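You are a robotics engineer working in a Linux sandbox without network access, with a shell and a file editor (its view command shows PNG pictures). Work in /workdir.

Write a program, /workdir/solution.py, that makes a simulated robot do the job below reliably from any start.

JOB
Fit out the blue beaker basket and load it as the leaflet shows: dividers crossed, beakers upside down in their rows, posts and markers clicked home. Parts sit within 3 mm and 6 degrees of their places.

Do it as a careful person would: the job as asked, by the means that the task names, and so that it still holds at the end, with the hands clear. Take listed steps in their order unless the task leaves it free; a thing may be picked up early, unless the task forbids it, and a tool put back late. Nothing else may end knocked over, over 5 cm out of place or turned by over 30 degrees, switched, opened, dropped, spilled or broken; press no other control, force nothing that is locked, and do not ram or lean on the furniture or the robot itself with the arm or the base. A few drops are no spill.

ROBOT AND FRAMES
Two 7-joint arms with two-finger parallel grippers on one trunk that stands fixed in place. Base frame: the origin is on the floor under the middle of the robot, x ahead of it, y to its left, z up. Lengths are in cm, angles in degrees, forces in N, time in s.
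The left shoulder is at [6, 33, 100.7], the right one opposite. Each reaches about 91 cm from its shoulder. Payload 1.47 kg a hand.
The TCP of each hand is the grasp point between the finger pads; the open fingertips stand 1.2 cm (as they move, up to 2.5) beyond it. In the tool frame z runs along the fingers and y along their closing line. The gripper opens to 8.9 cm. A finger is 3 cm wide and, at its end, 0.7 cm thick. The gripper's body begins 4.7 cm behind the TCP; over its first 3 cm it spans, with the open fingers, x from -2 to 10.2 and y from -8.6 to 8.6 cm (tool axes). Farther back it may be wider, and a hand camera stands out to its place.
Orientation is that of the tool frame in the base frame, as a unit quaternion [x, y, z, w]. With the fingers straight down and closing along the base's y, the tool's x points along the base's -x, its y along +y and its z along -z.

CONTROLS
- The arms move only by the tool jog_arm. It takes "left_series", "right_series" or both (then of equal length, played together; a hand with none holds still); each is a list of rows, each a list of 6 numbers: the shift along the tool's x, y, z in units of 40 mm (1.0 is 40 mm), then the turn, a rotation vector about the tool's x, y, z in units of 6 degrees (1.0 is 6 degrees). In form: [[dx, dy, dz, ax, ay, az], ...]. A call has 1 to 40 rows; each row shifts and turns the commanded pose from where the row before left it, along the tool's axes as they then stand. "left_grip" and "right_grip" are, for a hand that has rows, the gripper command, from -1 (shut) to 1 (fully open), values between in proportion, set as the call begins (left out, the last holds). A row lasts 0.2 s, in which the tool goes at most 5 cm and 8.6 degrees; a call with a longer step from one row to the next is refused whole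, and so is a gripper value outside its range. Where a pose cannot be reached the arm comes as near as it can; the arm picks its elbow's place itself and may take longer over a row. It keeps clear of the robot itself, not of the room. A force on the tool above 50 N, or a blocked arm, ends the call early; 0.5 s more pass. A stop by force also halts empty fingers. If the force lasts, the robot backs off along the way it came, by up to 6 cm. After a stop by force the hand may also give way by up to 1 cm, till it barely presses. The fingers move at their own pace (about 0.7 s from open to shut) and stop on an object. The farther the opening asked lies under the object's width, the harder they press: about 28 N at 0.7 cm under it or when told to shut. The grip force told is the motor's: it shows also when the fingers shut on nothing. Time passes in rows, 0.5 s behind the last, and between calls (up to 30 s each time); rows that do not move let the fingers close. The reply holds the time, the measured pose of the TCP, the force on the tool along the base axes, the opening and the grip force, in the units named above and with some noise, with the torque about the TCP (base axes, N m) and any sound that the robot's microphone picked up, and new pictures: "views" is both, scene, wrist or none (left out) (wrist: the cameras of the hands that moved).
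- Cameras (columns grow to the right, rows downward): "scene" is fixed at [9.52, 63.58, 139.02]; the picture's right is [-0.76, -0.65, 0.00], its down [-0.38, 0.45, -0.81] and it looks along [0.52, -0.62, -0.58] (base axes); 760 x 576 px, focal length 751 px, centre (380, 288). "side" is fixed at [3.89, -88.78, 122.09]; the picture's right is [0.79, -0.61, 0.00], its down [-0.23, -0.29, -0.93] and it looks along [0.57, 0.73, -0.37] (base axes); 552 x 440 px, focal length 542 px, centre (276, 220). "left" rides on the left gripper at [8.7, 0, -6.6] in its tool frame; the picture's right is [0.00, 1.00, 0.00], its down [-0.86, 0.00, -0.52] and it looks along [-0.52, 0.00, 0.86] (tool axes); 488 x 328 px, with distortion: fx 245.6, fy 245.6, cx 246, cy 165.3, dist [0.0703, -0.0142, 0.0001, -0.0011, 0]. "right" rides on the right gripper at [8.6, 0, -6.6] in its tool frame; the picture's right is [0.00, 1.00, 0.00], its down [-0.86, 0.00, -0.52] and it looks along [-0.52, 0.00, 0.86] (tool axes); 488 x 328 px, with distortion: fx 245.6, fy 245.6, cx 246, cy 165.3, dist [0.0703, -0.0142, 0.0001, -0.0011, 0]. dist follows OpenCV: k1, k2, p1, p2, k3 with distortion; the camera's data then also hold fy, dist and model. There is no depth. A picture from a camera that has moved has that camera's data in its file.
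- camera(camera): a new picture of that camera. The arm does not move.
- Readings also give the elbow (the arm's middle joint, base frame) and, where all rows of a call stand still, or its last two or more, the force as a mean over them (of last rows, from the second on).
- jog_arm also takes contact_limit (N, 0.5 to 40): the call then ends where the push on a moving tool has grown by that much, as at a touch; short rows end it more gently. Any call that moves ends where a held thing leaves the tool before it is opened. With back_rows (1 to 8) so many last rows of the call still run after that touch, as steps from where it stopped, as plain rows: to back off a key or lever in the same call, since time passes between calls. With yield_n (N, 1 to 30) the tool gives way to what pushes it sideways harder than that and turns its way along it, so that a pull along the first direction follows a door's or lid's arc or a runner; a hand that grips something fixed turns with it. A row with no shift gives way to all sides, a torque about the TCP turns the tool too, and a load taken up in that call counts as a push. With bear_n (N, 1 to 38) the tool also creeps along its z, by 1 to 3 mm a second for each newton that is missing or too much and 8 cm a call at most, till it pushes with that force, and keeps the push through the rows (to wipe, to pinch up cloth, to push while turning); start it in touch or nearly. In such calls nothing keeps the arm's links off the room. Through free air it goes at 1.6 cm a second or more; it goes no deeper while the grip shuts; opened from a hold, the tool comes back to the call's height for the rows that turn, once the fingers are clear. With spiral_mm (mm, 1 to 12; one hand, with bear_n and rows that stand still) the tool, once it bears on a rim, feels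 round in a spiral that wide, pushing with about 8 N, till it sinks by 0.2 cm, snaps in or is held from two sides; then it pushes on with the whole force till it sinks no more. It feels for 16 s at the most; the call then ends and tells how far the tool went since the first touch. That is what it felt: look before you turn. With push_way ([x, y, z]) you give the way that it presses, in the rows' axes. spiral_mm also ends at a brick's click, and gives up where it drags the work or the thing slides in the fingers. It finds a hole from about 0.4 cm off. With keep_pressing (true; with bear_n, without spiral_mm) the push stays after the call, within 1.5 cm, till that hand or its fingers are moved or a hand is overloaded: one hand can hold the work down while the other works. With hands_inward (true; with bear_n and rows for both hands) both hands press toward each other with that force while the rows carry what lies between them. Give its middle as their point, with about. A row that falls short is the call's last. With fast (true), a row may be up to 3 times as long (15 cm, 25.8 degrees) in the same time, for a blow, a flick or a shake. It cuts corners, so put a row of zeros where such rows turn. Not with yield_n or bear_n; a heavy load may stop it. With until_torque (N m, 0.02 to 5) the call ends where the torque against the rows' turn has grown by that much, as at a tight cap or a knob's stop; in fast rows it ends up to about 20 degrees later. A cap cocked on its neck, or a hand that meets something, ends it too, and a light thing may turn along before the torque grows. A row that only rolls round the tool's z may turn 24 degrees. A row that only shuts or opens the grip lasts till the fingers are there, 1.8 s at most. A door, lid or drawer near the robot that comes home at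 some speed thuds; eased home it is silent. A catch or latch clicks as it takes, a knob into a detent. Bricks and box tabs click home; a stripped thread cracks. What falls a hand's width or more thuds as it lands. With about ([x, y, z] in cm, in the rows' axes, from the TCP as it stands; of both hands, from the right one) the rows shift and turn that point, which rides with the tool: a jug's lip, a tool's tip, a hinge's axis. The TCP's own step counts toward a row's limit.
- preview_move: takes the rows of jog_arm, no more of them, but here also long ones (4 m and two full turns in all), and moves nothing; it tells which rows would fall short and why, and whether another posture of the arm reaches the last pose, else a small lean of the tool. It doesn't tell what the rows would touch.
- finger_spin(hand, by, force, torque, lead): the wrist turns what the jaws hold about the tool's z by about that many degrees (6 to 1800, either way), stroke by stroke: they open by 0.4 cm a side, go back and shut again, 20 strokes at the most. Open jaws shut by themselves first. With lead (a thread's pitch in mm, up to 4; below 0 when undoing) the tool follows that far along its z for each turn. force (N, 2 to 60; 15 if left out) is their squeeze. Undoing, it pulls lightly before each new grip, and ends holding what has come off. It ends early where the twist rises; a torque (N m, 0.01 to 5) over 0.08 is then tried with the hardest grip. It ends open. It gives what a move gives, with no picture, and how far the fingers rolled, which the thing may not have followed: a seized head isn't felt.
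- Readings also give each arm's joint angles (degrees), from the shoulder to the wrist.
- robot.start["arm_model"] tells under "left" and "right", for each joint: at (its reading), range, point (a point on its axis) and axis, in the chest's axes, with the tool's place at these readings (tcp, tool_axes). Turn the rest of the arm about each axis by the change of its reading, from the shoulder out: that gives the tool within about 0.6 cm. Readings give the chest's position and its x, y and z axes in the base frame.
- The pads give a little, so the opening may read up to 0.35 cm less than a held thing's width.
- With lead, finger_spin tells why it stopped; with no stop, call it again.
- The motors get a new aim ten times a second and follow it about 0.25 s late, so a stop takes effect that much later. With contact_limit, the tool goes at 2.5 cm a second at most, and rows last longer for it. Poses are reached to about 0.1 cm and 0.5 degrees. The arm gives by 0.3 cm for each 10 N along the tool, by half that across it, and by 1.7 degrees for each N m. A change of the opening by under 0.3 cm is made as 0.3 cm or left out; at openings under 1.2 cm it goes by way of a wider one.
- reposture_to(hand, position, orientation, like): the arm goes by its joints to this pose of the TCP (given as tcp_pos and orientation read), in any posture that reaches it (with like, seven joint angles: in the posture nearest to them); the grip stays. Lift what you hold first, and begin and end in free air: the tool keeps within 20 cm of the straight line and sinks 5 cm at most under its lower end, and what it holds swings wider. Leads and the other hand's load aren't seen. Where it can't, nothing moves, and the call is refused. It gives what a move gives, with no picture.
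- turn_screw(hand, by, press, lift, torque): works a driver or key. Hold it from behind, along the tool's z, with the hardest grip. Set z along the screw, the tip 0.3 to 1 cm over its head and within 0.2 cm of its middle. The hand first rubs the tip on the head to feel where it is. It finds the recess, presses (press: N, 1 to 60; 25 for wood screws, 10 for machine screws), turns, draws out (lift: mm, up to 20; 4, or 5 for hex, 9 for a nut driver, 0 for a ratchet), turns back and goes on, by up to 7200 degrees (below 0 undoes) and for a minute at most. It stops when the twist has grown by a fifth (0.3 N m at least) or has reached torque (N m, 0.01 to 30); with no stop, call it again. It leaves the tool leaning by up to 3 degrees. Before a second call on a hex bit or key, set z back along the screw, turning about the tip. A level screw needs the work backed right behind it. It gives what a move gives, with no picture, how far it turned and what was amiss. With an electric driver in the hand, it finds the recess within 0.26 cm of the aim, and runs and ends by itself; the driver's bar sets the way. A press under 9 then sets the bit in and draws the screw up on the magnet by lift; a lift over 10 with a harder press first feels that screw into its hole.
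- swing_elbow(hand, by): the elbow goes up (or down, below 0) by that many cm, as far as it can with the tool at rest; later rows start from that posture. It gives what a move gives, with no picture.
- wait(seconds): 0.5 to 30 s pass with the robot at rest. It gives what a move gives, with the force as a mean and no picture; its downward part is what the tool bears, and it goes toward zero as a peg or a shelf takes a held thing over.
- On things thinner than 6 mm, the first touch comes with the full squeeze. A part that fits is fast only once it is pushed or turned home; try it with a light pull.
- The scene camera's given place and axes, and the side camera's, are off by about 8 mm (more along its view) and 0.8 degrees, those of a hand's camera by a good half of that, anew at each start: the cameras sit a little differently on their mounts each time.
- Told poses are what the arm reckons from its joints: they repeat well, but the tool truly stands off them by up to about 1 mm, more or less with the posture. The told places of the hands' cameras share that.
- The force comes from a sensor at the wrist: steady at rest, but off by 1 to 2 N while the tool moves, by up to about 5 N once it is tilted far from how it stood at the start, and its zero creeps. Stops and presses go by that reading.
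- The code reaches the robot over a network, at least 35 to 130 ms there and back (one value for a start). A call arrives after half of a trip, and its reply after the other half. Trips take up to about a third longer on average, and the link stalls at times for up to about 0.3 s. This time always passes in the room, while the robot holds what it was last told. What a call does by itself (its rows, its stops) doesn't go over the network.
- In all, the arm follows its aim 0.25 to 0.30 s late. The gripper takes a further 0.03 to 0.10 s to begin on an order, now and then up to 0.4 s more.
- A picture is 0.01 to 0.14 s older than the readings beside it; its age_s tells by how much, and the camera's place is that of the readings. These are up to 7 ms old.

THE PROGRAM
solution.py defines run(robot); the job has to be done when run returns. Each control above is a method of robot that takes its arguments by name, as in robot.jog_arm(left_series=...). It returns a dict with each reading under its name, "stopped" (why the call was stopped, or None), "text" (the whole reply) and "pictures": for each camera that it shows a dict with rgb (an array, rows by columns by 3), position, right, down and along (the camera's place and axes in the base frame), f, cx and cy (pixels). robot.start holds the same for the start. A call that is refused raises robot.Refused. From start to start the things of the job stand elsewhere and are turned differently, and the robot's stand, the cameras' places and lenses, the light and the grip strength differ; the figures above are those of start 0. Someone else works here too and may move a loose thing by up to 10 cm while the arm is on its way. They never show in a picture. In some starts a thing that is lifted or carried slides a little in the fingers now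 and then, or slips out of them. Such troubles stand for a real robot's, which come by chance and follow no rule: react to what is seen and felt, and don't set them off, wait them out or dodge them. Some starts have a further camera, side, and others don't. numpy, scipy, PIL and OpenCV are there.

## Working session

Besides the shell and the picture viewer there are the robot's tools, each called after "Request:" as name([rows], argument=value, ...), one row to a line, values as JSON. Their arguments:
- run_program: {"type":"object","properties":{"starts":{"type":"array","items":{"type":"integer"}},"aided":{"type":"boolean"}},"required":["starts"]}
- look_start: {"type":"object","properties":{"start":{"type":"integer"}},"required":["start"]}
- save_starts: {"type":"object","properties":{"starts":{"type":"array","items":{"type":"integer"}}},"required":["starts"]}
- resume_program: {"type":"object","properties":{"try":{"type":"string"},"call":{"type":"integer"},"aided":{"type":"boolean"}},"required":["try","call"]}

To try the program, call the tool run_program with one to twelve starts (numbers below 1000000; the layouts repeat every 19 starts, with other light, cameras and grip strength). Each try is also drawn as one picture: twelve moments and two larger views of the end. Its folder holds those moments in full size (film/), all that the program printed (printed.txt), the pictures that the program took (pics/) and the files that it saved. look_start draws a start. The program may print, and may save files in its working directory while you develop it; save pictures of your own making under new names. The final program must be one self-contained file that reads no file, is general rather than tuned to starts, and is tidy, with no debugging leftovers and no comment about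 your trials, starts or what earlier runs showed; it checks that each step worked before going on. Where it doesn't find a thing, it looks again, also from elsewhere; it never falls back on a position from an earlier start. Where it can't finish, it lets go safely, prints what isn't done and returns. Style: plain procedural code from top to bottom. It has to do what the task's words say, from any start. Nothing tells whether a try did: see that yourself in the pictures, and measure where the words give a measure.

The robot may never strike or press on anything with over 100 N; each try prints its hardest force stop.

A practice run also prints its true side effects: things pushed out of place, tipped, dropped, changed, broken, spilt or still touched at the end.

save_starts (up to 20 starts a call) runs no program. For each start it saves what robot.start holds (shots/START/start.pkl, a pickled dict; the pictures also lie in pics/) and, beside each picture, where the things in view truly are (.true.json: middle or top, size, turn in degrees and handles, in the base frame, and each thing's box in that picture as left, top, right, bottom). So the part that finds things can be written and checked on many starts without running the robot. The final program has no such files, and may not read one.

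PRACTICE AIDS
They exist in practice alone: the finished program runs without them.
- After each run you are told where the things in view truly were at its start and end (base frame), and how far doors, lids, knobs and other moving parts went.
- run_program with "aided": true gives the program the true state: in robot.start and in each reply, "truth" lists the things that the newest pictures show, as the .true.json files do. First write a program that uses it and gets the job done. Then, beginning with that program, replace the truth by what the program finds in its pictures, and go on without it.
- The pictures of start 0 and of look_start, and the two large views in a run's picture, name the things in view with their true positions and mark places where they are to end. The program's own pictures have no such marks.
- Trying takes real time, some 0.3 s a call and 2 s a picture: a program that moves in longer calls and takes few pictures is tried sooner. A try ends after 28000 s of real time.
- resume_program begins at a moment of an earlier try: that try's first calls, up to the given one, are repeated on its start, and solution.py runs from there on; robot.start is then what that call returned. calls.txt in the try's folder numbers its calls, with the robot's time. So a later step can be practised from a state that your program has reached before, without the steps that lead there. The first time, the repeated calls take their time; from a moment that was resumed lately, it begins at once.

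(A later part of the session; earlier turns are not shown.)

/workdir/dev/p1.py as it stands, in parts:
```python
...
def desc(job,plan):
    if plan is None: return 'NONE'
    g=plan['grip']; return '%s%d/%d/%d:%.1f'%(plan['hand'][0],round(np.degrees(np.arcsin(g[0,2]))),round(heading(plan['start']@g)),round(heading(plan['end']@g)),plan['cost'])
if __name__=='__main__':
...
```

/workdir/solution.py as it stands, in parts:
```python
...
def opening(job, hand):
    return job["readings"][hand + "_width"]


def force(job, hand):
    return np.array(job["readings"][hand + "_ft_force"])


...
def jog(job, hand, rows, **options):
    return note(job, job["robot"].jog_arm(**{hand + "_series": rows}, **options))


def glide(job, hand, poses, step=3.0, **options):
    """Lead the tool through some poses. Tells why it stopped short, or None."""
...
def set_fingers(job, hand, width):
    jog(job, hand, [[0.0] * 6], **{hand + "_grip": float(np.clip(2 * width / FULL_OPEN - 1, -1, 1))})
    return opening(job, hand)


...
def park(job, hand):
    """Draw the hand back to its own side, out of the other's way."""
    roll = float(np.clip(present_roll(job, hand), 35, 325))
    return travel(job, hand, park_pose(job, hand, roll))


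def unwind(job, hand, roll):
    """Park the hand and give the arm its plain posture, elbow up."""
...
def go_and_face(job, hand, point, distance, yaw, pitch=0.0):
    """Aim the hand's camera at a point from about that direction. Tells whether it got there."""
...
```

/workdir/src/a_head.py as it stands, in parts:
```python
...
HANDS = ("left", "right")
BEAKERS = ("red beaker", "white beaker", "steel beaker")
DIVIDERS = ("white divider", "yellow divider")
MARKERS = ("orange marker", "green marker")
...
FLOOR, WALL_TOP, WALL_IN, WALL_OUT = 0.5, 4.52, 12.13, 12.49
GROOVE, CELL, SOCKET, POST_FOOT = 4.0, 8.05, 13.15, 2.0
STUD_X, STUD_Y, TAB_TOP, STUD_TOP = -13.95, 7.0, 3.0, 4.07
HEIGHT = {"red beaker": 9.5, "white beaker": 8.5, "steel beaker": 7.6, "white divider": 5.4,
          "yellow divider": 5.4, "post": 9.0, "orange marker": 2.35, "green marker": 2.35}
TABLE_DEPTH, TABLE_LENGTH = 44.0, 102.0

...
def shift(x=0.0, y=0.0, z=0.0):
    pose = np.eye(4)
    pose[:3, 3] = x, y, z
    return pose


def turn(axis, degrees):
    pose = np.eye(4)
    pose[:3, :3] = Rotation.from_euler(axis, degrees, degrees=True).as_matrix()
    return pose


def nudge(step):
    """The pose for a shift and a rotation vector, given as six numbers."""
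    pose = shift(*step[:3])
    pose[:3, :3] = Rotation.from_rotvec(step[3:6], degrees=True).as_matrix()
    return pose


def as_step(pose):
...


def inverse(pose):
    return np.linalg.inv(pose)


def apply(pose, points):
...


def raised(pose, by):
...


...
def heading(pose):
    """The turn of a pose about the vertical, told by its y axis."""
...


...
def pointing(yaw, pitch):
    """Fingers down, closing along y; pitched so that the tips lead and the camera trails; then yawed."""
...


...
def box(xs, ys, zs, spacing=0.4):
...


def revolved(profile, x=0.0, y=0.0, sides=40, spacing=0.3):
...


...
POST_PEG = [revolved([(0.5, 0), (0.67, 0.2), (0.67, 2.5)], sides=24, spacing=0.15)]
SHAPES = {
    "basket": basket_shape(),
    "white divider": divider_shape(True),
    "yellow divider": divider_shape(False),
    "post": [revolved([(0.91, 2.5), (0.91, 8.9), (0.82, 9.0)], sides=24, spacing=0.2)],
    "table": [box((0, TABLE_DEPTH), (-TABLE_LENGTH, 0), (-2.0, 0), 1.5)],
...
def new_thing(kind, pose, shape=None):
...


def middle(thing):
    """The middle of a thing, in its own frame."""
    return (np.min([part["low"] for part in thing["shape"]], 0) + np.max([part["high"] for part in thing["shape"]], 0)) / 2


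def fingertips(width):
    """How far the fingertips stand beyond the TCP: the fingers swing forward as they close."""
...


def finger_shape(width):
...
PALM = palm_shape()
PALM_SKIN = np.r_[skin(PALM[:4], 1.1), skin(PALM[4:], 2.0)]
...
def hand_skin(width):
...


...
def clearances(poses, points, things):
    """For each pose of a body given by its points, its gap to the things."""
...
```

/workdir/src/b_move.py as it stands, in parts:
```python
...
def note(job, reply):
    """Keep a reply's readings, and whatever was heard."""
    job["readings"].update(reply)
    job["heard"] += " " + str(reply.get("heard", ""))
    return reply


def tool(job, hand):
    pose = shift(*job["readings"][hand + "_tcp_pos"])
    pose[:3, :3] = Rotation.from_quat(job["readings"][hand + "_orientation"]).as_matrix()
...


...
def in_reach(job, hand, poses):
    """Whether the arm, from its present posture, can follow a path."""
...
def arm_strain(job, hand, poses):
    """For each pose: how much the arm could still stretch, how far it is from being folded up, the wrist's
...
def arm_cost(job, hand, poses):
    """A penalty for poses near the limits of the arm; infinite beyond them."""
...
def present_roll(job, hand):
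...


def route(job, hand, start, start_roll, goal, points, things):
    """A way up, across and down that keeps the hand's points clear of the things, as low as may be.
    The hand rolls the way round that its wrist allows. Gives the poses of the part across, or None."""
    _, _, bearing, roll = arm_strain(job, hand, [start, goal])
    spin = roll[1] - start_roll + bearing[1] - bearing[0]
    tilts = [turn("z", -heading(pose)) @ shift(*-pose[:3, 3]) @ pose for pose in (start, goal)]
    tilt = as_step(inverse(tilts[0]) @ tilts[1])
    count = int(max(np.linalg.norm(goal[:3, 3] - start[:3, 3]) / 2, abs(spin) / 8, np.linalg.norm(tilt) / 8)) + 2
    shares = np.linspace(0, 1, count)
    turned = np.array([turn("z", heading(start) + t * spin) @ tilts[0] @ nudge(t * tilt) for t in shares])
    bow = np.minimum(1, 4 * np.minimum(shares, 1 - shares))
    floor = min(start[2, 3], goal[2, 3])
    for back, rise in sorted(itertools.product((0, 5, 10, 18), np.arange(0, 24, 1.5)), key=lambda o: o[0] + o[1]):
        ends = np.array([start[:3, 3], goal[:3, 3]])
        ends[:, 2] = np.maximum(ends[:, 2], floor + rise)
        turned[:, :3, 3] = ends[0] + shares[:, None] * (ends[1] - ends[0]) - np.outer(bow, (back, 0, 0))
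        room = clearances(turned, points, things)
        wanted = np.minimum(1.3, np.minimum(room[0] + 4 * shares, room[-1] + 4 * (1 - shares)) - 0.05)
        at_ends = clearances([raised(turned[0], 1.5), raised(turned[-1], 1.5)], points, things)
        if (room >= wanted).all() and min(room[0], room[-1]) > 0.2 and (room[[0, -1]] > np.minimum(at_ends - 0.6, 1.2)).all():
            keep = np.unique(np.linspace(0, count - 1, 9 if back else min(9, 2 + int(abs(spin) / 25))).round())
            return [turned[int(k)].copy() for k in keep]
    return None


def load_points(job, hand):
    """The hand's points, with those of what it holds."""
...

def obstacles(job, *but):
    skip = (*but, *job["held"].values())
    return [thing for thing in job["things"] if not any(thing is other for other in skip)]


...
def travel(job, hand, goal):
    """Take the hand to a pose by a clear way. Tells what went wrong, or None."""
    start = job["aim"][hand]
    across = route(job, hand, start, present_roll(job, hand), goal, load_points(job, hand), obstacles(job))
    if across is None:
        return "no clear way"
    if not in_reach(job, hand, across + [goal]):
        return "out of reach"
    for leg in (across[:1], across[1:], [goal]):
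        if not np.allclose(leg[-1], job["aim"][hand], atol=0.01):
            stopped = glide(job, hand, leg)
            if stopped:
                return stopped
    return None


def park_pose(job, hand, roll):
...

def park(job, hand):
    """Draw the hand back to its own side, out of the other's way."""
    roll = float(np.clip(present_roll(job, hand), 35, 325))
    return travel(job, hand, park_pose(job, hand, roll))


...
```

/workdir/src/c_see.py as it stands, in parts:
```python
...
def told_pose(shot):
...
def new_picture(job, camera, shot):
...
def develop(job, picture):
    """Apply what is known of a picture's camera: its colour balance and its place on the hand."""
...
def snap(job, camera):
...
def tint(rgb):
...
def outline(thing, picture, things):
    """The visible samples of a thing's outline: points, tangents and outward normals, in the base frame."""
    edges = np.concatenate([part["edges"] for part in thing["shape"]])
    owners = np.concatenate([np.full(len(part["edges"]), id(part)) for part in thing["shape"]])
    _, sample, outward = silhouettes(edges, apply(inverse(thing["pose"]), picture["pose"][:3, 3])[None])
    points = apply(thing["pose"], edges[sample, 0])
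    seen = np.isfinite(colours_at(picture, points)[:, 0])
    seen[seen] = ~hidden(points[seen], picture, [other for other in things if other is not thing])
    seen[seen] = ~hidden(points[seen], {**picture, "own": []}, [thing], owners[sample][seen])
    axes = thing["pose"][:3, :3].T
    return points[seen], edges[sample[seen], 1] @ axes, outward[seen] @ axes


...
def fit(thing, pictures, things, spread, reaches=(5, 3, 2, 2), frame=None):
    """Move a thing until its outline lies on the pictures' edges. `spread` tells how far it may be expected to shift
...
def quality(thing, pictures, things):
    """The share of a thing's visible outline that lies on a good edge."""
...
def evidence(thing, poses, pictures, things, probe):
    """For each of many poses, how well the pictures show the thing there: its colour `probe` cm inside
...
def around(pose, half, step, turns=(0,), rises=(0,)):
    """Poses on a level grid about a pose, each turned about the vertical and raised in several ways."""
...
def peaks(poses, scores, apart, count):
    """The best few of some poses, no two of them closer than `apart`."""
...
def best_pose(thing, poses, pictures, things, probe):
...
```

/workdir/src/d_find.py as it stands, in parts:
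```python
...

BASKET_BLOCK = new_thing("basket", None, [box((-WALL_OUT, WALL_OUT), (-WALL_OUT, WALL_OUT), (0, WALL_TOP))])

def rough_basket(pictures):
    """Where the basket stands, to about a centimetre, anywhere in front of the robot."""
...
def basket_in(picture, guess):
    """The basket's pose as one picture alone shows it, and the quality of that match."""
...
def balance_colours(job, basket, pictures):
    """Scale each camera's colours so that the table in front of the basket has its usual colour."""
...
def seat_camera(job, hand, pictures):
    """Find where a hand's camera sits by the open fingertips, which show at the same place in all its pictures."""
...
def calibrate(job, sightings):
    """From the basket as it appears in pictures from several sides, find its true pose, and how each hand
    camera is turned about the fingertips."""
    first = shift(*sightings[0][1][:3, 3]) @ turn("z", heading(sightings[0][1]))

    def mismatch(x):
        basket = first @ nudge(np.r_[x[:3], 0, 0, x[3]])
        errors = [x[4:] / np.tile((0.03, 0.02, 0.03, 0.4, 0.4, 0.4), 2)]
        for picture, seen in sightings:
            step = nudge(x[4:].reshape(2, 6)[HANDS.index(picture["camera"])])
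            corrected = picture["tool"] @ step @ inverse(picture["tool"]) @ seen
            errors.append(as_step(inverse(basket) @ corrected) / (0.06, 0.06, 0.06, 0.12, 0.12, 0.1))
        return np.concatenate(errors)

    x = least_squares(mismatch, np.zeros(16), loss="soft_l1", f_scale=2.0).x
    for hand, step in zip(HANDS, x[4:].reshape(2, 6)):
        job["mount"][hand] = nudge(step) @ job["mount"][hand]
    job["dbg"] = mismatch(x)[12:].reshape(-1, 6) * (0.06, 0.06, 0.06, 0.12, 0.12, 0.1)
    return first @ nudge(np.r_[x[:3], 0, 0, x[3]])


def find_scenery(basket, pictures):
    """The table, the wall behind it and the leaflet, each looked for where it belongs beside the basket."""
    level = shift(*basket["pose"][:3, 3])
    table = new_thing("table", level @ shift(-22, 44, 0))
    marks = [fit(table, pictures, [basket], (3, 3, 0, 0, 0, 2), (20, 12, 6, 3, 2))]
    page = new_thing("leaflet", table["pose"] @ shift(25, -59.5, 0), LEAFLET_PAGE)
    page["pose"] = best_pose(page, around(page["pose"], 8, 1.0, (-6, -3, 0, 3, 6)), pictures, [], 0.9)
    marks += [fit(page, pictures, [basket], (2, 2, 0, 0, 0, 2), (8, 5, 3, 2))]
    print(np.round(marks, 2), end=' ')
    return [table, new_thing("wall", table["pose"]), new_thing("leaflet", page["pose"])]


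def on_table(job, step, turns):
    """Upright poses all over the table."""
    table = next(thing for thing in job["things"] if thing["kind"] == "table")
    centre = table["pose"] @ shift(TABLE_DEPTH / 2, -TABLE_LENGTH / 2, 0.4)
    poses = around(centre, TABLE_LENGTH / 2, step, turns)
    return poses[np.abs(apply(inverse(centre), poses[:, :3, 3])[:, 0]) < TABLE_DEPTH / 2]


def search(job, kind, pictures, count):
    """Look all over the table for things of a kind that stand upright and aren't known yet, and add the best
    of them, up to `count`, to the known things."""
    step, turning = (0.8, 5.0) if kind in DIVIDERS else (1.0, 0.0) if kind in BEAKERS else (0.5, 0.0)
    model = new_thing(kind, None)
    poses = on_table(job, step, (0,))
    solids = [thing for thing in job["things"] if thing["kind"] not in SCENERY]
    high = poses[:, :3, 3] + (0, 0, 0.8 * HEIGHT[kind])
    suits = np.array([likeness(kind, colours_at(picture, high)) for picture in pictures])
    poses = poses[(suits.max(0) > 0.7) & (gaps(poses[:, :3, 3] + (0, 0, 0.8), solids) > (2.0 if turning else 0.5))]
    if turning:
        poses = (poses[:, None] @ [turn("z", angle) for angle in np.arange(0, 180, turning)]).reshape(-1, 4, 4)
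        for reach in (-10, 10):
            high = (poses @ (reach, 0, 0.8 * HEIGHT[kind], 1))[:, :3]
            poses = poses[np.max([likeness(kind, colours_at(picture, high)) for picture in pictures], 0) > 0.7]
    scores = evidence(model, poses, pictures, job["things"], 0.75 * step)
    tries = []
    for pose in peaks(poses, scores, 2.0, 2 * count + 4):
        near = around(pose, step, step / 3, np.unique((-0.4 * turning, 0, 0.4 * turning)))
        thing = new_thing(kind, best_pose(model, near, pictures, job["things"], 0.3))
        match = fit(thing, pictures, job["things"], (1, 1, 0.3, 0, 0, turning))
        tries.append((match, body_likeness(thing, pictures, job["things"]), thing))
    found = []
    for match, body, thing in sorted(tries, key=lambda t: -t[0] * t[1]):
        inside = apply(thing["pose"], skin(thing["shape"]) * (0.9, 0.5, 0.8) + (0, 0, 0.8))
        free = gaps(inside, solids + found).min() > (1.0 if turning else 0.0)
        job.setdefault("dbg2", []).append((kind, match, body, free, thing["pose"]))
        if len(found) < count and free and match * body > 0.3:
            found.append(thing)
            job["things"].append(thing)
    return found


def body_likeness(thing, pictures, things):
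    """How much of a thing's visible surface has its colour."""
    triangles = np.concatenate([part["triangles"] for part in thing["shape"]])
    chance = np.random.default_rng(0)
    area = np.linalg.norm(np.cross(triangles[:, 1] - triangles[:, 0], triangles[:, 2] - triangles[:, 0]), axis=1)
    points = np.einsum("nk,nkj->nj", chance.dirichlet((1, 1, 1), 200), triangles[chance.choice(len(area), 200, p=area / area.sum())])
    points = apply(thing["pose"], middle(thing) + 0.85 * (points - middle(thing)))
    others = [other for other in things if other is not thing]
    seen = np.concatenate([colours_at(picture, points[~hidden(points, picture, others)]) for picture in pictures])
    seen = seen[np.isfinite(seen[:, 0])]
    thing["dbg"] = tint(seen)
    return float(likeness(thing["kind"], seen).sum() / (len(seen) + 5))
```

```bash
cd /workdir && python - <<'EOF'
import re
p='src/b_move.py'; s=open(p).read()
s=s.replace('''    job["heard"] += " " + str(reply.get("heard", ""))
    return reply
''','''    job["heard"] += " " + str(reply.get("heard", ""))
    for hand, thing in job["held"].items():
        if thing is not None:
            thing["pose"] = tool(job, hand) @ thing["in hand"]
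    return reply
''')
s=s.replace('''"""Keep a reply's readings, and whatever was heard."""''','''"""Keep a reply's readings and whatever was heard, and let held things follow the hands."""''')
s=s.replace('''def route(job, hand, start, start_roll, goal, points, things):
    """A way up, across and down that keeps the hand's points clear of the things, as low as may be.
''','''def route(job, hand, start, start_roll, goal, points, things, floor):
    """A way up, across and down that keeps the hand's points clear of the things, as little above `floor` as may be.
''')
s=s.replace('''    floor = min(start[2, 3], goal[2, 3])
''','')
s=s.replace('''    start = job["aim"][hand]
    across = route(job, hand, start, present_roll(job, hand), goal, load_points(job, hand), obstacles(job))
    if across is None:
        return "no clear way"
    if not in_reach(job, hand, across + [goal]):
        return "out of reach"
''','''    start, points = job["aim"][hand], load_points(job, hand)
    lowest = min(start[2, 3], goal[2, 3])
    hanging = max(pose[2, 3] - apply(pose, points)[:, 2].min() for pose in (start, goal))
    for floor in (max(lowest, job["level"] + TALLEST + hanging), lowest):
        across = route(job, hand, start, present_roll(job, hand), goal, points, obstacles(job), floor)
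        if across is not None and in_reach(job, hand, across + [goal]):
            break
    else:
        return "no clear way within reach"
''')
s=s.replace('''    roll = float(np.clip(present_roll(job, hand), 35, 325))
    return travel(job, hand, park_pose(job, hand, roll))
''','''    goal = park_pose(job, hand, float(np.clip(present_roll(job, hand), 35, 325)))
    if np.linalg.norm(goal[:3, 3] - tool(job, hand)[:3, 3]) > 3:
        travel(job, hand, goal)


def other(hand):
    return HANDS[1 - HANDS.index(hand)]
''')
s=s.replace("thing is other for other in skip","thing is skipped for skipped in skip")
open(p,'w').write(s)

p='src/a_head.py'; s=open(p).read()
s=s.replace('TABLE_DEPTH, TABLE_LENGTH = 44.0, 102.0','TALLEST = 11.5\nTABLE_DEPTH, TABLE_LENGTH = 44.0, 102.0')
open(p,'w').write(s)

p='src/c_see.py'; s=open(p).read()
s=s.replace("[other for other in things if other is not thing]","without(things, thing)")
open(p,'w').write(s)

p='src/a_head.py'; s=open(p).read()
s=s.replace('''def middle(thing):''','''def without(things, *skip):
    return [thing for thing in things if not any(thing is skipped for skipped in skip)]


def family(kind):
    return kind.split()[-1]


def middle(thing):''')
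open(p,'w').write(s)

p='src/b_move.py'; s=open(p).read()
s=s.replace('''def obstacles(job, *but):
    skip = (*but, *job["held"].values())
    return [thing for thing in job["things"] if not any(thing is skipped for skipped in skip)]
''','''def obstacles(job):
    return without(job["things"], *job["held"].values())
''')
open(p,'w').write(s)

p='src/d_find.py'; s=open(p).read()
s=s.replace('''    job["dbg"] = mismatch(x)[12:].reshape(-1, 6) * (0.06, 0.06, 0.06, 0.12, 0.12, 0.1)
    return first @ nudge(np.r_[x[:3], 0, 0, x[3]])
''','''    return first @ nudge(np.r_[x[:3], 0, 0, x[3]]), np.abs(mismatch(x)[12:]).max()
''')
s=s.replace('''camera is turned about the fingertips."""''','''camera is turned about the fingertips. Also tells the worst mismatch, in standard errors."""''')
s=s.replace('''    marks = [fit(table,''','''    fit(table,''').replace('''(20, 12, 6, 3, 2))]''','''(20, 12, 6, 3, 2))''')
s=s.replace('''    marks += [fit(page, pictures, [basket], (2, 2, 0, 0, 0, 2), (8, 5, 3, 2))]
    print(np.round(marks, 2), end=' ')
''','''    fit(page, pictures, [basket], (2, 2, 0, 0, 0, 2), (8, 5, 3, 2))
''')
s=s.replace('''        job.setdefault("dbg2", []).append((kind, match, body, free, thing["pose"]))
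''','').replace('''    thing["dbg"] = tint(seen)
''','')
s=s.replace("others = [other for other in things if other is not thing]","others = without(things, thing)")
s=s.replace('''def on_table(job, step, turns):
    """Upright poses all over the table."""''','''def on_table(job, step, rise):
    """Upright poses all over the table, at some height above it."""''')
s=s.replace('''-TABLE_LENGTH / 2, 0.4)
    poses = around(centre, TABLE_LENGTH / 2, step, turns)''','''-TABLE_LENGTH / 2, rise)
    poses = around(centre, TABLE_LENGTH / 2, step)''')
s=s.replace("poses = on_table(job, step, (0,))","poses = on_table(job, step, REST[family(kind)])")
s=s.replace("(1, 1, 0.3, 0, 0, turning))","(1, 1, 0.3 if kind in MARKERS else 0.01, 0, 0, turning))")
s=s.replace('''BASKET_BLOCK =''','''# How high above the table the parts wait, on their rack, tray or holder.
REST = {"divider": 0.6, "beaker": 0.4, "post": 0.6, "marker": 0.2}
BASKET_BLOCK =''')
open(p,'w').write(s)
EOF
cat > src/e_plan.py <<'EOF'


# ---------------------------------------------------------------- planning grips

# For each family: how far below the top the fingers take it, how far their tips reach beyond that point, its width
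# there, how wide the fingers open for it, and how high above its place it is held for a last look.
GRIPS = {"divider": {"depth": 1.2, "beyond": 1.1, "width": 0.3, "open": 2.2, "hover": 7.0},
         "beaker": {"depth": 0.9, "beyond": 0.9, "width": 4.85, "open": 6.4, "hover": 11.0},
         "post": {"depth": 1.2, "beyond": 1.1, "width": 1.85, "open": 3.1, "hover": 4.0},
         "marker": {"depth": 0.8, "beyond": 0.7, "width": 1.95, "open": 3.2, "hover": 4.0}}
# What a part stands on while it waits: a piece of the rack, of the tray or of the post holder.
STANDS = {"divider": [box((-10, 10), (-1.8, 1.8), (-0.6, 1.7))], "beaker": [box((-4.3, 4.3), (-4.0, 4.0), (-0.4, 0.9))],
          "post": [box((-3, 3), (-2.1, 2.1), (-0.6, 0)), revolved([(1.1, 0), (1.1, 1.8)], sides=8)]}
APPROACH = 5.0


def places():
    """What goes where in the basket's frame, in the leaflet's order."""
    wanted = [("white divider", shift(x, 0, FLOOR) @ turn("z", 90)) for x in (GROOVE, -GROOVE)]
    wanted += [("yellow divider", shift(0, y, FLOOR)) for y in (-GROOVE, GROOVE)]
    wanted += [(kind, shift(x, y, FLOOR)) for kind, x in zip(BEAKERS, (CELL, 0, -CELL)) for y in (-CELL, 0, CELL)]
    wanted += [("post", shift(x, y, POST_FOOT)) for x in (SOCKET, -SOCKET) for y in (-SOCKET, SOCKET)]
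    wanted += [(kind, shift(STUD_X, y, TAB_TOP)) for kind, y in zip(MARKERS, (-STUD_Y, STUD_Y))]
    return [{"kind": kind, "pose": pose, "thing": None} for kind, pose in wanted]


@functools.cache
def grips(kind):
    """The ways to take a thing by its top, the plainest first: a cost, and the tool's pose in the thing's frame."""
    style = GRIPS[family(kind)]
    asides = {"divider": (0, -2.0), "marker": (0, -0.35, -0.7, 0.35, 0.7), "post": (0, -0.5, 0.5)}.get(family(kind), (0,))
    deepers = {"marker": (0, -0.35), "beaker": (0.5, 0)}.get(family(kind), (0,))
    found = []
    for pitch, aside, deeper in itertools.product(range(-55, 61, 5), asides, deepers):
        pose = (shift(aside, 0, HEIGHT[kind] - style["depth"] - deeper) @ pointing(0, pitch)
                @ shift(z=style["beyond"] - fingertips(style["width"])))
        if clearances([pose], PALM_SKIN, [new_thing(kind, np.eye(4))])[0] > 0.6:
            found.append(((pitch / 28) ** 2 + abs(aside) * 0.7 + 1.2 * (deepers[0] - deeper), pose))
    return sorted(found, key=lambda grip: grip[0])


def stances(job, hand, kind, pose, grip, things, rise):
    """The ways to turn the hand about a thing at a pose so that it can come down onto it and go up again.
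    Gives the thing's pose turned to suit each, their costs, and the wrist's roll in each."""
    poses = pose @ np.array([turn("z", yaw) for yaw in range(0, 360, 180 if kind in DIVIDERS else 10)])
    tools = poses @ grip
    costs = np.maximum(arm_cost(job, hand, tools), arm_cost(job, hand, raised(tools, rise)))
    points, room = hand_skin(GRIPS[family(kind)]["open"]), np.full(len(tools), 9.0)
    for some, height in [(points[::9], 0)] + [(points, height) for height in (0, 1.5, 3.5, 6, 9)]:
        left = np.isfinite(costs) & (room > 0.25)
        if left.any() and height < rise + 2:
            room[left] = np.minimum(room[left], clearances(raised(tools[left], height), some, things))
    costs = costs + np.where(room > 0.25, 1.5 * np.maximum(1.5 - room, 0) ** 2, np.inf)
    usable = np.isfinite(costs)
    return poses[usable], costs[usable], arm_strain(job, hand, tools)[3][usable]


def plan_move(job, choices, goal, things, hands=HANDS):
    """The best way for one hand to take one of some things and set it down at a goal pose, or None."""
    best, kind = {"cost": np.inf}, choices[0]["kind"]
    hover = GRIPS[family(kind)]["hover"]
    for (grip_cost, grip), hand in itertools.product(grips(kind), hands):
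        if grip_cost + 0.2 > best["cost"]:
            break
        at_goal = things if len(choices) > 1 else without(things, choices[0])
        ends, end_costs, end_rolls = stances(job, hand, kind, goal, grip, at_goal, hover)
        for thing in choices if len(ends) and grip_cost + end_costs.min() < best["cost"] else ():
            starts, start_costs, rolls = stances(job, hand, kind, thing["pose"], grip, without(things, thing), max(hover, APPROACH))
            costs = (grip_cost + (start_costs + np.abs(rolls - present_roll(job, hand)) / 900)[:, None]
                     + end_costs + np.abs(rolls[:, None] - end_rolls) / 400)
            if costs.size and costs.min() < best["cost"]:
                first, last = np.unravel_index(costs.argmin(), costs.shape)
                best = {"cost": costs.min(), "hand": hand, "thing": thing, "grip": grip,
                        "start": inverse(thing["pose"]) @ starts[first], "end": inverse(goal) @ ends[last]}
    return best if np.isfinite(best["cost"]) else None
EOF
sed -i "s/round(heading(plan\['start'\]@g)),round(heading(plan\['end'\]@g))/round(heading(plan['thing']['pose']@plan['start']@g)),round(heading(goal@plan['end']@g))/" dev/p1.py
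timeout 550 python dev/p1.py 11 12 13 17
```

```text
11 [67.15  0.  ] 35s r-20/-98/-90:0.8 r0/-98/-90:0.1 r0/-98/0:0.2 r5/-98/0:0.5 | l-30/160/140:1.3 l-20/180/150:0.7 l-15/150/140:0.4 l-15/150/130:1.1 l5/30/0:0.5 l20/20/0:1.5 l5/70/40:1.5 l5/50/60:1.7 l-25/140/130:2.3 | r30/0/-40:4.2 l-20/90/150:0.7 l0/70/20:0.0 l0/50/20:0.0 l-5/180/180:3.2 l5/40/0:3.4
12 [62.15 -5.  ] 30s r0/-74/-90:0.1 r0/-74/-90:0.1 r0/-74/0:0.2 r0/-74/0:0.1 | l-25/170/140:1.0 l-15/180/150:0.5 l15/20/10:0.3 r-10/-130/-150:0.8 l0/50/20:0.4 l10/40/10:0.7 l5/70/40:1.5 l0/30/10:1.6 l-15/120/130:1.7 | r25/0/-70:3.3 l-15/100/120:0.4 l0/70/20:0.0 l0/50/20:0.0 l5/20/0:2.5 r-10/-160/180:2.6
13 [52.15 10.  ] 31s l0/84/90:0.2 r0/-96/-90:0.1 r0/-96/0:0.3 r0/-96/0:0.2 | l0/90/40:0.0 l0/60/30:0.0 l5/50/40:0.0 l0/70/20:0.3 l0/50/30:0.3 l5/50/20:0.5 l5/90/40:1.5 l0/50/20:1.6 l-10/120/130:1.7 | l30/-50/-90:1.8 l0/80/50:0.0 l0/80/20:0.0 l0/60/30:0.0 l5/10/0:2.4 l-10/140/180:2.4
17 [62.15 -5.  ] 32s r0/-90/-90:0.1 r0/-90/-90:0.1 r0/-90/0:0.2 r0/-90/0:0.2 | l-25/162/140:1.0 l-15/172/150:0.5 l-10/152/130:0.2 r10/2/-20:0.7 l0/52/20:0.4 l5/32/0:0.5 l5/72/40:1.5 l0/32/10:1.6 l-10/122/130:1.7 | r25/0/-70:3.3 l10/10/0:0.4 l0/70/20:0.0 l0/50/20:0.0 l5/20/0:2.2 NONE
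```

```bash
cd /workdir && cat > src/f_look.py <<'EOF'


# ---------------------------------------------------------------- looking about

# Views of a hand's camera: the point that it faces, told from the basket's middle, its distance, yaw and pitch.
BASKET_VIEWS = {"right": ((0, 0, 36, -25, -10), (0, 0, 28, -15, 15), (0, 0, 33, -130, -5)),
                "left": ((0, 0, 36, 0, -10), (0, 0, 28, 10, 15), (0, 0, 33, 110, -5))}
TABLE_VIEWS = {"left": ((-2, 28, 40, 95, -10), (-8, 24, 40, 25, -10), (8, 24, 36, 25, 0)),
               "right": ((-4, -33, 36, -100, -5), (-5, -34, 36, -35, 0))}
OVERVIEWS = {"right": ((0, 0, 38, -25, -10), (0, 0, 36, -130, -5)), "left": ((0, 0, 38, 10, -10), (0, 0, 36, 110, -5))}


def look_about(job, views, swing=0):
    """Take pictures from some views, keeping above anything that may stand on the table."""
    pictures = []
    blanket = new_thing("stand", shift(z=job["level"]), [box((0, 150), (-150, 150), (0, TALLEST))])
    job["things"].append(blanket)
    for hand in views:
        park(job, other(hand))
        for x, y, distance, yaw, pitch in views[hand]:
            if go_and_face(job, hand, job["centre"] + (x, y, 0), distance, yaw + swing, pitch):
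                pictures.append(snap(job, hand))
    job["things"] = without(job["things"], blanket)
    return pictures


def measure_basket(job, pictures, guess):
    """Calibrate the hand cameras on the basket. Gives its pose, or None if the pictures don't agree on one."""
    balance_colours(job, guess, pictures)
    for picture in pictures:
        develop(job, picture)
    for hand in HANDS:
        own = [picture for picture in pictures if picture["camera"] == hand]
        if len(own) < 2:
            return None
        seat_camera(job, hand, own)
    sightings = []
    for picture in pictures:
        develop(job, picture)
        basket = new_thing("basket", guess)
        match = fit(basket, [picture], [], (1, 1, 1, 1, 1, 2), (6, 4, 3, 2, 2)) if sightings else 0
        pose, match = (basket["pose"], match) if match > 0.75 else basket_in(picture, guess)
        if match > 0.7:
            sightings.append((picture, pose))
            guess = pose
    if len(sightings) < 5:
        return None
    pose, mismatch = calibrate(job, sightings)
    for picture in pictures:
        develop(job, picture)
    return pose if mismatch < 8 else None


def survey(job):
    """Find the basket, the scenery and the parts. Tells whether the basket was found."""
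    pictures = [new_picture(job, camera, shot) for camera, shot in job["robot"].start["pictures"].items()]
    for attempt in range(4):
        guess = rough_basket(pictures)
        job["centre"], job["level"] = guess[:3, 3], guess[2, 3]
        table = shift(*job["centre"]) @ shift(-24, 44, 0)
        job["things"] = [new_thing("wall", table), new_thing("leaflet", table @ shift(25, -57, 0))]
        if attempt == 0:
            unwind(job, "left", 50)
            unwind(job, "right", 300)
        pictures = look_about(job, BASKET_VIEWS, 15 * attempt)
        pose = measure_basket(job, pictures, guess)
        if pose is not None:
            job["basket"] = new_thing("basket", pose)
            job["centre"], job["level"] = pose[:3, 3].copy(), pose[2, 3]
            pictures += look_about(job, TABLE_VIEWS)
            job["things"] = [job["basket"]] + find_scenery(job["basket"], pictures)
            find_parts(job, pictures)
            return True
        pictures = pictures[-2:] + [snap(job, "scene")]
    return False


def loose(job, kind=None):
    """The known parts that are neither in the basket nor in a hand."""
    fitted = [place["thing"] for place in job["places"]]
    return [thing for thing in without(obstacles(job), *fitted) if thing["kind"] in HEIGHT and kind in (None, thing["kind"])]


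def find_parts(job, pictures):
    """Search some pictures for the parts that are still wanted and not known."""
    for kind in BEAKERS + ("post",) + DIVIDERS[::-1] + MARKERS:
        wanted = sum(place["kind"] == kind and place["thing"] is None for place in job["places"]) - len(loose(job, kind))
        for thing in search(job, kind, pictures, wanted) if wanted > 0 else ():
            if family(kind) in STANDS:
                job["things"].append(new_thing("stand", thing["pose"], STANDS[family(kind)]))


def set_basket(job, pose):
    """The basket has a new pose, and so has all that is in it."""
    move = pose @ inverse(job["basket"]["pose"])
    for thing in [job["basket"]] + [place["thing"] for place in job["places"] if place["thing"] is not None]:
        thing["pose"] = move @ thing["pose"]


def follow_basket(job, pictures):
    """Bring the basket's pose up to date from some pictures. Tells whether they show it about where it was."""
    others = without(job["things"], job["basket"])
    basket = dict(job["basket"])
    match = fit(basket, pictures, others, (0.5, 0.5, 0, 0, 0, 1), (6, 4, 2, 2))
    rim = quality(new_thing("basket", basket["pose"], basket["shape"][GRID_BARS:]), pictures, others)
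    if match < 0.45 or rim < 0.35:
        return False
    set_basket(job, basket["pose"])
    return True


def find_basket_again(job, pictures):
    """Look for the basket within a hand's length of where it was. Tells whether it was found."""
    if not follow_basket(job, pictures):
        pose = best_pose(BASKET_BLOCK, around(job["basket"]["pose"], 14, 1.0, range(-40, 41, 5)), pictures, [], 0.9)
        model = new_thing("basket", pose)
        poses = around(pose, 2.5, 0.25, range(-4, 5, 2))
        tries = [new_thing("basket", pose) for pose in peaks(poses, evidence(model, poses, pictures, [], 0.2), 0.9, 6)]
        marks = [fit(basket, pictures, [], (1, 1, 0, 0, 0, 2), (4, 3, 2, 2)) for basket in tries]
        if marks:
            set_basket(job, tries[np.argmax(marks)]["pose"])
    return follow_basket(job, pictures)


def look_again(job, swing=0):
    """Things aren't where they were: forget the loose parts, and find them and the basket anew."""
    job["things"] = without(job["things"], *loose(job))
    pictures = look_about(job, OVERVIEWS, swing)
    find_basket_again(job, pictures)
    find_parts(job, pictures + look_about(job, TABLE_VIEWS, swing))
EOF
cat > src/g_work.py <<'EOF'


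# ---------------------------------------------------------------- taking and placing

def holds(job, hand):
    """Whether the fingers are as far apart as the held thing is wide."""
    width = GRIPS[family(job["held"][hand]["kind"])]["width"]
    return max(0.15, width - 0.6) < opening(job, hand) < width + 0.9


def take(job, plan):
    """Check that a thing is where it was seen, grip it and lift it. Tells what went wrong, or None."""
    hand, thing = plan["hand"], plan["thing"]
    style = GRIPS[family(thing["kind"])]
    thing["pose"] = thing["pose"] @ plan["start"]
    if thing["kind"] not in DIVIDERS or hand == "left":
        park(job, other(hand))
    set_fingers(job, hand, style["open"])
    trouble = travel(job, hand, raised(thing["pose"] @ plan["grip"], APPROACH))
    if trouble:
        return trouble
    before = thing["pose"]
    spread = (0.3, 0.3, 0, 0, 0, 1.0 if thing["kind"] in DIVIDERS else 0)
    match = fit(thing, [snap(job, hand)], job["things"], spread, (8, 5, 3, 2))
    if match < 0.4 or np.linalg.norm(thing["pose"][:3, 3] - before[:3, 3]) > 0.6:
        return "moved"
    grip = thing["pose"] @ plan["grip"]
    if glide(job, hand, [raised(grip, 3.0), grip], 0.5, contact_limit=5):
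        glide(job, hand, [raised(grip, APPROACH)])
        return "moved"
    miss = as_step(inverse(tool(job, hand)) @ grip)
    set_fingers(job, hand, 0)
    thing["in hand"] = nudge(miss * (1, 0, 1, 0, 1, 0)) @ inverse(plan["grip"])
    job["held"][hand] = thing
    if thing["kind"] == "post":
        thing["shape"] = SHAPES["post"] + POST_PEG
    if holds(job, hand):
        glide(job, hand, [raised(grip, 3.0)], 0.8)
    if holds(job, hand):
        return None
    let_go(job, hand)
    return "lost"


def let_go(job, hand):
    """Open the fingers and draw them straight up."""
    thing = job["held"][hand]
    job["held"][hand] = None
    thing["shape"] = SHAPES[thing["kind"]]
    set_fingers(job, hand, GRIPS[family(thing["kind"])]["open"])
    glide(job, hand, [raised(job["aim"][hand], 4.0)], 1.2)


def lead(job, hand, pose, step, limit):
    """Lead the held thing to a pose, or until it touches. Tells why it stopped short, or None."""
    return glide(job, hand, [pose @ inverse(job["held"][hand]["in hand"])], step, contact_limit=limit)


def height_over(job, hand, goal):
    return job["held"][hand]["pose"][2, 3] - goal[2, 3]


def ease_off(job, hand):
    """Stop pressing down."""
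    glide(job, hand, [raised(job["aim"][hand], 0.03 * max(force(job, hand)[2], 0))], 0.5)


def seat_beaker(job, hand, goal):
    if not lead(job, hand, raised(goal, 1.2), 0.5, 4):
        lead(job, hand, raised(goal, -0.6), 0.2, 3)
    return height_over(job, hand, goal) < 0.6


def seat_divider(job, hand, goal):
    """A white divider has square corners and little play: one corner goes into its groove first and up to the wall."""
    rim = WALL_TOP - FLOOR
    if job["held"][hand]["kind"] == "white divider":
        way = np.sign(goal[1, 0] * (goal[0, 3] - job["basket"]["pose"][0, 3]))
        corner = shift(12.03 * way)
        tilt = corner @ turn("y", 3 * way) @ inverse(corner)
        for rise in (rim + 0.8, rim - 0.7):
            if lead(job, hand, goal @ shift(-0.2 * way, 0, rise) @ tilt, 0.4, 4):
                return False
        lead(job, hand, goal @ shift(0.2 * way, 0, rim - 0.7) @ tilt, 0.1, 4)
        goal = goal @ shift(0.1 * way)
        if lead(job, hand, raised(goal, rim - 0.7), 0.15, 4):
            return False
    if not lead(job, hand, raised(goal, 0.8), 0.3, 5):
        lead(job, hand, raised(goal, -0.5), 0.15, 5)
    return height_over(job, hand, goal) < 0.35


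def click_home(job, hand, goal):
    """Set a post into its socket or a marker onto its stud, and push until it snaps."""
    job["heard"] = ""
    lead(job, hand, raised(goal, -0.3), 0.25, 4)
    if height_over(job, hand, goal) > 0.95:
        down = (-tool(job, hand)[2, :3]).tolist()
        jog(job, hand, [[0.0] * 6] * 3, bear_n=10, spiral_mm=5, push_way=down)
        job["aim"][hand] = tool(job, hand)
    if "snap" not in job["heard"] and height_over(job, hand, goal) < 0.95:
        glide(job, hand, [raised(job["aim"][hand], -2.0)], 0.15, contact_limit=28)
    return "snap" in job["heard"]


def look_before_placing(job, hand):
    """Measure the basket, and how the held thing sits in the fingers. Tells what is amiss, or None."""
    thing = job["held"][hand]
    pictures = [snap(job, hand)]
    if not follow_basket(job, pictures):
        return "basket moved"
    if thing["kind"] in DIVIDERS:
        side = -1 if hand == "right" else 1
        go_and_face(job, other(hand), job["basket"]["pose"][:3, 3] + (0, 0, 7), 38, 50 * side, 20)
        pictures.append(watch(job, other(hand)))
    fit(thing, pictures, job["things"], (0.3, 0.03, 0.5, 0.3, 2.0, 0.3), (10, 6, 3, 2), tool(job, hand))
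    thing["in hand"] = inverse(tool(job, hand)) @ thing["pose"]
    return None


def watch(job, hand):
    """A picture of the other hand's work, with the camera's pose told by the basket in it."""
    picture = snap(job, hand)
    picture["own"].append(new_thing("hand", tool(job, other(hand)), PALM + finger_shape(opening(job, other(hand)))))
    basket = dict(job["basket"])
    if fit(basket, [picture], without(job["things"], job["basket"]), (0.2, 0.2, 0.2, 0.2, 0.2, 0.2)) > 0.5:
        picture["pose"] = job["basket"]["pose"] @ inverse(basket["pose"]) @ picture["pose"]
    return picture


def put(job, plan, place):
    """Take the held thing to its place and seat it there. Tells what went wrong, or None."""
    hand, thing = plan["hand"], plan["thing"]
    seat = {"divider": seat_divider, "beaker": seat_beaker}.get(family(thing["kind"]), click_home)
    hover = GRIPS[family(thing["kind"])]["hover"]
    trouble = None
    for attempt in range(5):
        above = raised(job["basket"]["pose"] @ place["pose"] @ plan["end"], hover) @ inverse(thing["in hand"])
        trouble = glide(job, hand, [above], 1.0) if trouble == "not seated" else travel(job, hand, above)
        if not holds(job, hand):
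            let_go(job, hand)
            return "lost"
        trouble = trouble or look_before_placing(job, hand)
        if trouble == "basket moved":
            find_basket_again(job, look_about(job, {other(hand): OVERVIEWS[other(hand)]}))
            park(job, other(hand))
        elif not trouble:
            seated = seat(job, hand, job["basket"]["pose"] @ place["pose"] @ plan["end"])
            ease_off(job, hand)
            if seated:
                let_go(job, hand)
                place["thing"] = thing
                return None
            trouble = "not seated"
    return trouble


def fill(job, place):
    """Bring a part of the right kind to a place. Tells whether that worked."""
    for attempt in range(6):
        choices = loose(job, place["kind"])
        goal = job["basket"]["pose"] @ place["pose"]
        hands = ("right",) if place["kind"] in DIVIDERS and attempt < 3 else HANDS
        plan = plan_move(job, choices, goal, job["things"], hands) if choices else None
        trouble = (take(job, plan) or put(job, plan, place)) if plan else "not found"
        if not trouble:
            return True
        print(f"{place['kind']}: {trouble}")
        if plan and job["held"][plan["hand"]] is not None:
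            return False
        look_again(job, 20 * (attempt % 3))
    return False


def run(robot):
    job = {"robot": robot, "readings": dict(robot.start), "heard": "", "balance": {}, "things": [],
           "held": dict.fromkeys(HANDS), "places": places()}
    job["aim"] = {hand: tool(job, hand) for hand in HANDS}
    job["mount"] = {hand: inverse(tool(job, hand)) @ told_pose(robot.start["pictures"][hand]) for hand in HANDS}
    job["shoulder"] = {hand: np.add(robot.start["chest position"], robot.start["arm_model"][hand]["point"][1]) for hand in HANDS}
    if survey(job):
        for place in job["places"]:
            if not fill(job, place):
                break
        look_about(job, OVERVIEWS)
    for hand in HANDS:
        park(job, hand)
    missing = [place["kind"] for place in job["places"] if place["thing"] is None]
    print("Not done: " + ", ".join(missing) if missing else "The basket is fitted out and loaded.")
EOF
sed -i 's/^TALLEST = 11.5/TALLEST = 11.5\nGRID_BARS = 24/' src/a_head.py
cat > dev/rec.py <<'EOF'


# ---- development wrapper
import pickle as _pickle, time as _time, sys as _sys, traceback as _tb
np.set_printoptions(suppress=True, linewidth=250, precision=2)
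_LOG = []; _S = {'n': 0, 'job': None, 'truth': None, 'clock': 0}; _SNAPS = []
_TR = open('trace.txt', 'w')
def _t(*a): print('[%d %.0fs]' % (_S['n'], _S['clock']), *a, file=_TR, flush=True)
class _Rec:
    def __init__(self, robot):
        self._r = robot; self.start = robot.start; self.Refused = robot.Refused
    def __getattr__(self, name):
        fn = getattr(self._r, name)
        def call(**kw):
            try:
                r = fn(**kw)
            except self.Refused as e:
                _t('   REFUSED', name, e); raise
            if name != 'preview_move': _S['n'] += 1
            _S['clock'] = r.get('clock', _S['clock'])
            if r.get('pictures'): _S['truth'] = r.get('truth')
            _LOG.append((name, kw, {k: v for k, v in r.items() if k != 'pictures'}))
            odd = {k: v for k, v in r.items() if v is not None and not k.startswith(('left_', 'right_', 'chest', 'pictures', 'truth', 'text', 'right joints', 'left joints', 'clock', 'every row', 'stopped in', 'taken'))}
            if 'as much as was asked' in str(odd.get('stopped')): odd.pop('stopped')
            if odd: _t('   !', name, {k: str(v)[:170] for k, v in odd.items()})
            return r
        return call
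def _wrap(name, after, before=None):
    fn = globals()[name]
    def w(*a, **k):
        pre = before(*a, **k) if before else None
        r = fn(*a, **k); after(r, pre, _sys._getframe(1).f_code.co_name, *a, **k); return r
    globals()[name] = w
def _true(thing):
    k = {'basket': 'beaker basket', 'post': 'stacking post'}.get(thing['kind'], thing['kind'])
    c = [t for t in _S['truth'] or [] if t['name'] == k]
    if not c: return ''
    m = apply(thing['pose'], (-0.35, 0, 2.2) if k == 'beaker basket' else (0, 0, HEIGHT[thing['kind']] / 2))
    t = min(c, key=lambda t: np.linalg.norm(m - t['centre']))
    return 'vs true %s tilt %s' % (m - t['centre'], t['tilt']) if np.linalg.norm(m - t['centre']) < 3.5 or k != 'stacking post' else ''
def _fit(r, pre, who, thing, pictures, things, spread, reaches=None, frame=None):
    if who in ('basket_in', '<listcomp>', 'search', 'find_scenery'): return
    f = shift(*apply(pre, middle(thing))) if frame is None else frame
    _t('  fit', who, thing['kind'], 'q %.2f' % r, as_step(inverse(f) @ thing['pose'] @ inverse(pre) @ f), _true(thing) if thing['kind'] != 'fingers' else '')
_wrap('fit', _fit, lambda thing, *a, **k: thing['pose'])
_wrap('quality', lambda r, p, who, *a: _t('  rim %.2f' % r) if who == 'follow_basket' else None)
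_wrap('calibrate', lambda r, *a: _t('calibrate', r[0][:3, 3], round(heading(r[0]), 2), 'mismatch %.1f' % r[1]))
_wrap('search', lambda r, p, who, job, kind, pics, n, *a: _t('search', kind, n, *[t['pose'][:3, 3].round(1) for t in r]))
def _plan(r, p, who, job, ch, goal, *a):
    _t('PLAN', ch[0]['kind'], None if r is None else '%s pitch %d yaw %d->%d cost %.1f from %s' % (r['hand'], round(np.degrees(np.arcsin(r['grip'][0, 2]))), round(heading(r['thing']['pose'] @ r['start'] @ r['grip'])), round(heading(goal @ r['end'] @ r['grip'])), r['cost'], r['thing']['pose'][:3, 3].round(1)))
_wrap('plan_move', _plan)
def _glide(r, p, who, job, hand, poses, *a, **k):
    e = as_step(tool(job, hand) @ inverse(poses[-1])); e[:3] = tool(job, hand)[:3, 3] - poses[-1][:3, 3]
    if k or r or np.abs(e[:3]).max() > 0.3:
        _t('  glide', who, hand[0], k.get('contact_limit', ''), 'STOP' if r else '', 'err', e, 'F', force(job, hand), 'T', np.array(job['readings'][hand + '_wrist_torque']), 'w', opening(job, hand))
_wrap('glide', _glide)
for _n in ('seat_beaker', 'seat_divider', 'click_home'):
    _wrap(_n, lambda r, p, who, job, hand, goal: _t(' SEAT', r, 'off', job['held'][hand]['pose'][:3, 3] - goal[:3, 3], 'F', force(job, hand), job['heard'].replace('None', '').split()[-2:]))
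_wrap('travel', lambda r, p, who, job, hand, goal: _t('  travel', who, hand, r, goal[:3, 3]) if r else None)
_wrap('go_and_face', lambda r, p, who, job, hand, *a: _t('  NO VIEW', hand, a) if not r else None)
_wrap('set_fingers', lambda r, p, who, job, hand, w: _t('  grip', r, job['readings'][hand + '_grasp_force']) if w == 0 else None)
for _n in ('take', 'put'):
    _wrap(_n, lambda r, p, who, *a, n=_n: _t(' TROUBLE', n, r) if r else None)
def _snap(r, p, who, job, camera):
    _S['job'] = job
    _SNAPS.append({'n': _S['n'], 'who': who, 'camera': camera, 'truth': _S['truth'], 'picture': {k: (np.clip(v + .5, 0, 255).astype(np.uint8) if k == 'raw' else v) for k, v in r.items() if k not in ('rgb', 'own')},
                   'width': {h: opening(job, h) for h in HANDS}, 'tools': {h: tool(job, h) for h in HANDS}, 'mount': dict(job['mount']), 'balance': dict(job['balance']),
                   'things': [(t['kind'], t['pose'], any(t is h for h in job['held'].values()), any(t is q['thing'] for q in job['places'])) for t in job['things'] if t['kind'] != 'stand']})
    _t('  pic', len(_SNAPS) - 1, camera, who)
_wrap('snap', _snap)
_run = run
def run(robot):
    t, w = _time.process_time(), _time.time()
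    try:
        _run(_Rec(robot))
    except Exception:
        print(_tb.format_exc()[-700:])
    finally:
        print('cpu', round(_time.process_time() - t), 'real', round(_time.time() - w), 'calls', _S['n'], 'pics', len(_SNAPS))
        _pickle.dump((robot.start, _LOG, _SNAPS), open('log.pkl', 'wb'))
EOF
cat > dev/mk.sh <<'EOF'
#!/bin/bash
cd /workdir; cat src/*.py dev/rec.py > solution.py; python -c "import ast;ast.parse(open('solution.py').read())" && python -m pyflakes solution.py 2>/dev/null; wc -l solution.py
EOF
chmod +x dev/mk.sh; dev/mk.sh; cat runs/006_start13/calls.txt | head -12; df -h /workdir | tail -1
```

```text
1319 solution.py
1 0.1 s preview_move
2 1.6 s jog_arm
3 7.5 s reposture_to
4 7.6 s preview_move
5 11.8 s jog_arm
6 12.9 s reposture_to
7 13.0 s preview_move
8 18.1 s jog_arm
9 18.2 s camera
10 18.2 s preview_move
11 19.9 s jog_arm
12 20.0 s camera
/dev/vda        252G  1.7G   80G   3% /
```

Request:
run_program(starts=[13], aided=true)

```text
start 13: the program ran to its end; ended at 707 s after 443 calls; force stops 0; side effects: none; picture: runs/007_start13/film.png
truly, at the start (base frame, cm): beaker basket middle [51.8, 10.0, 76.2], turned -90.0 degrees; yellow divider middle [50.1, -24.7, 77.3], turned -96.0 degrees; white divider middle [46.1, -24.3, 77.3], turned -96.0 degrees; yellow divider middle [42.1, -24.0, 77.3], turned -96.0 degrees; white divider middle [38.2, -23.6, 77.3], turned -96.0 degrees; red beaker middle [57.6, 39.5, 79.2], turned 90.0 degrees; red beaker middle [48.4, 48.0, 79.2], turned 90.0 degrees; red beaker middle [66.8, 31.0, 79.2], turned 90.0 degrees; white beaker middle [48.4, 31.0, 78.7], turned 90.0 degrees; white beaker middle [66.8, 48.0, 78.7], turned 90.0 degrees; white beaker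 middle [57.6, 48.0, 78.7], turned 90.0 degrees; steel beaker middle [66.8, 39.5, 78.2], turned 90.0 degrees; steel beaker middle [57.6, 31.0, 78.2], turned 90.0 degrees; steel beaker middle [48.4, 39.5, 78.2], turned 90.0 degrees; stacking post middle [35.4, 50.3, 79.1], turned 99.0 degrees; stacking post middle [36.0, 46.1, 79.1], turned 99.0 degrees
truly, at the end (base frame, cm): beaker basket middle [52.0, 10.1, 76.2], turned -90.0 degrees; yellow divider middle [52.3, 6.1, 77.2], turned -1.0 degrees; white divider middle [48.3, 10.1, 77.2], turned -90.0 degrees; yellow divider middle [52.4, 14.1, 77.2], turned 0.0 degrees; white divider middle [56.4, 10.0, 77.2], turned -90.0 degrees; red beaker middle [60.4, 10.0, 79.3], turned 57.0 degrees; red beaker middle [60.3, 1.9, 79.3], turned 40.0 degrees; red beaker middle [60.4, 18.2, 79.3], turned 80.0 degrees; white beaker middle [52.3, 10.1, 78.8], turned 60.0 degrees; white beaker middle [52.4, 18.1, 78.8], turned 59.0 degrees; white beaker middle [52.3, 1.9, 78.8], turned 39.0 degrees; steel beaker middle [44.4, 18.2, 78.3], turned 69.0 degrees; steel beaker middle [44.1, 2.0, 78.3], turned 50.0 degrees; steel beaker middle [44.3, 10.1, 78.3], turned 50.0 degrees; stacking post middle [65.4, -3.2, 80.5], turned 58.0 degrees; stacking post middle [39.3, 23.3, 80.5], turned 58.0 degrees
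The basket is fitted out and loaded.
cpu 57 real 786 calls 375 pics 59
```

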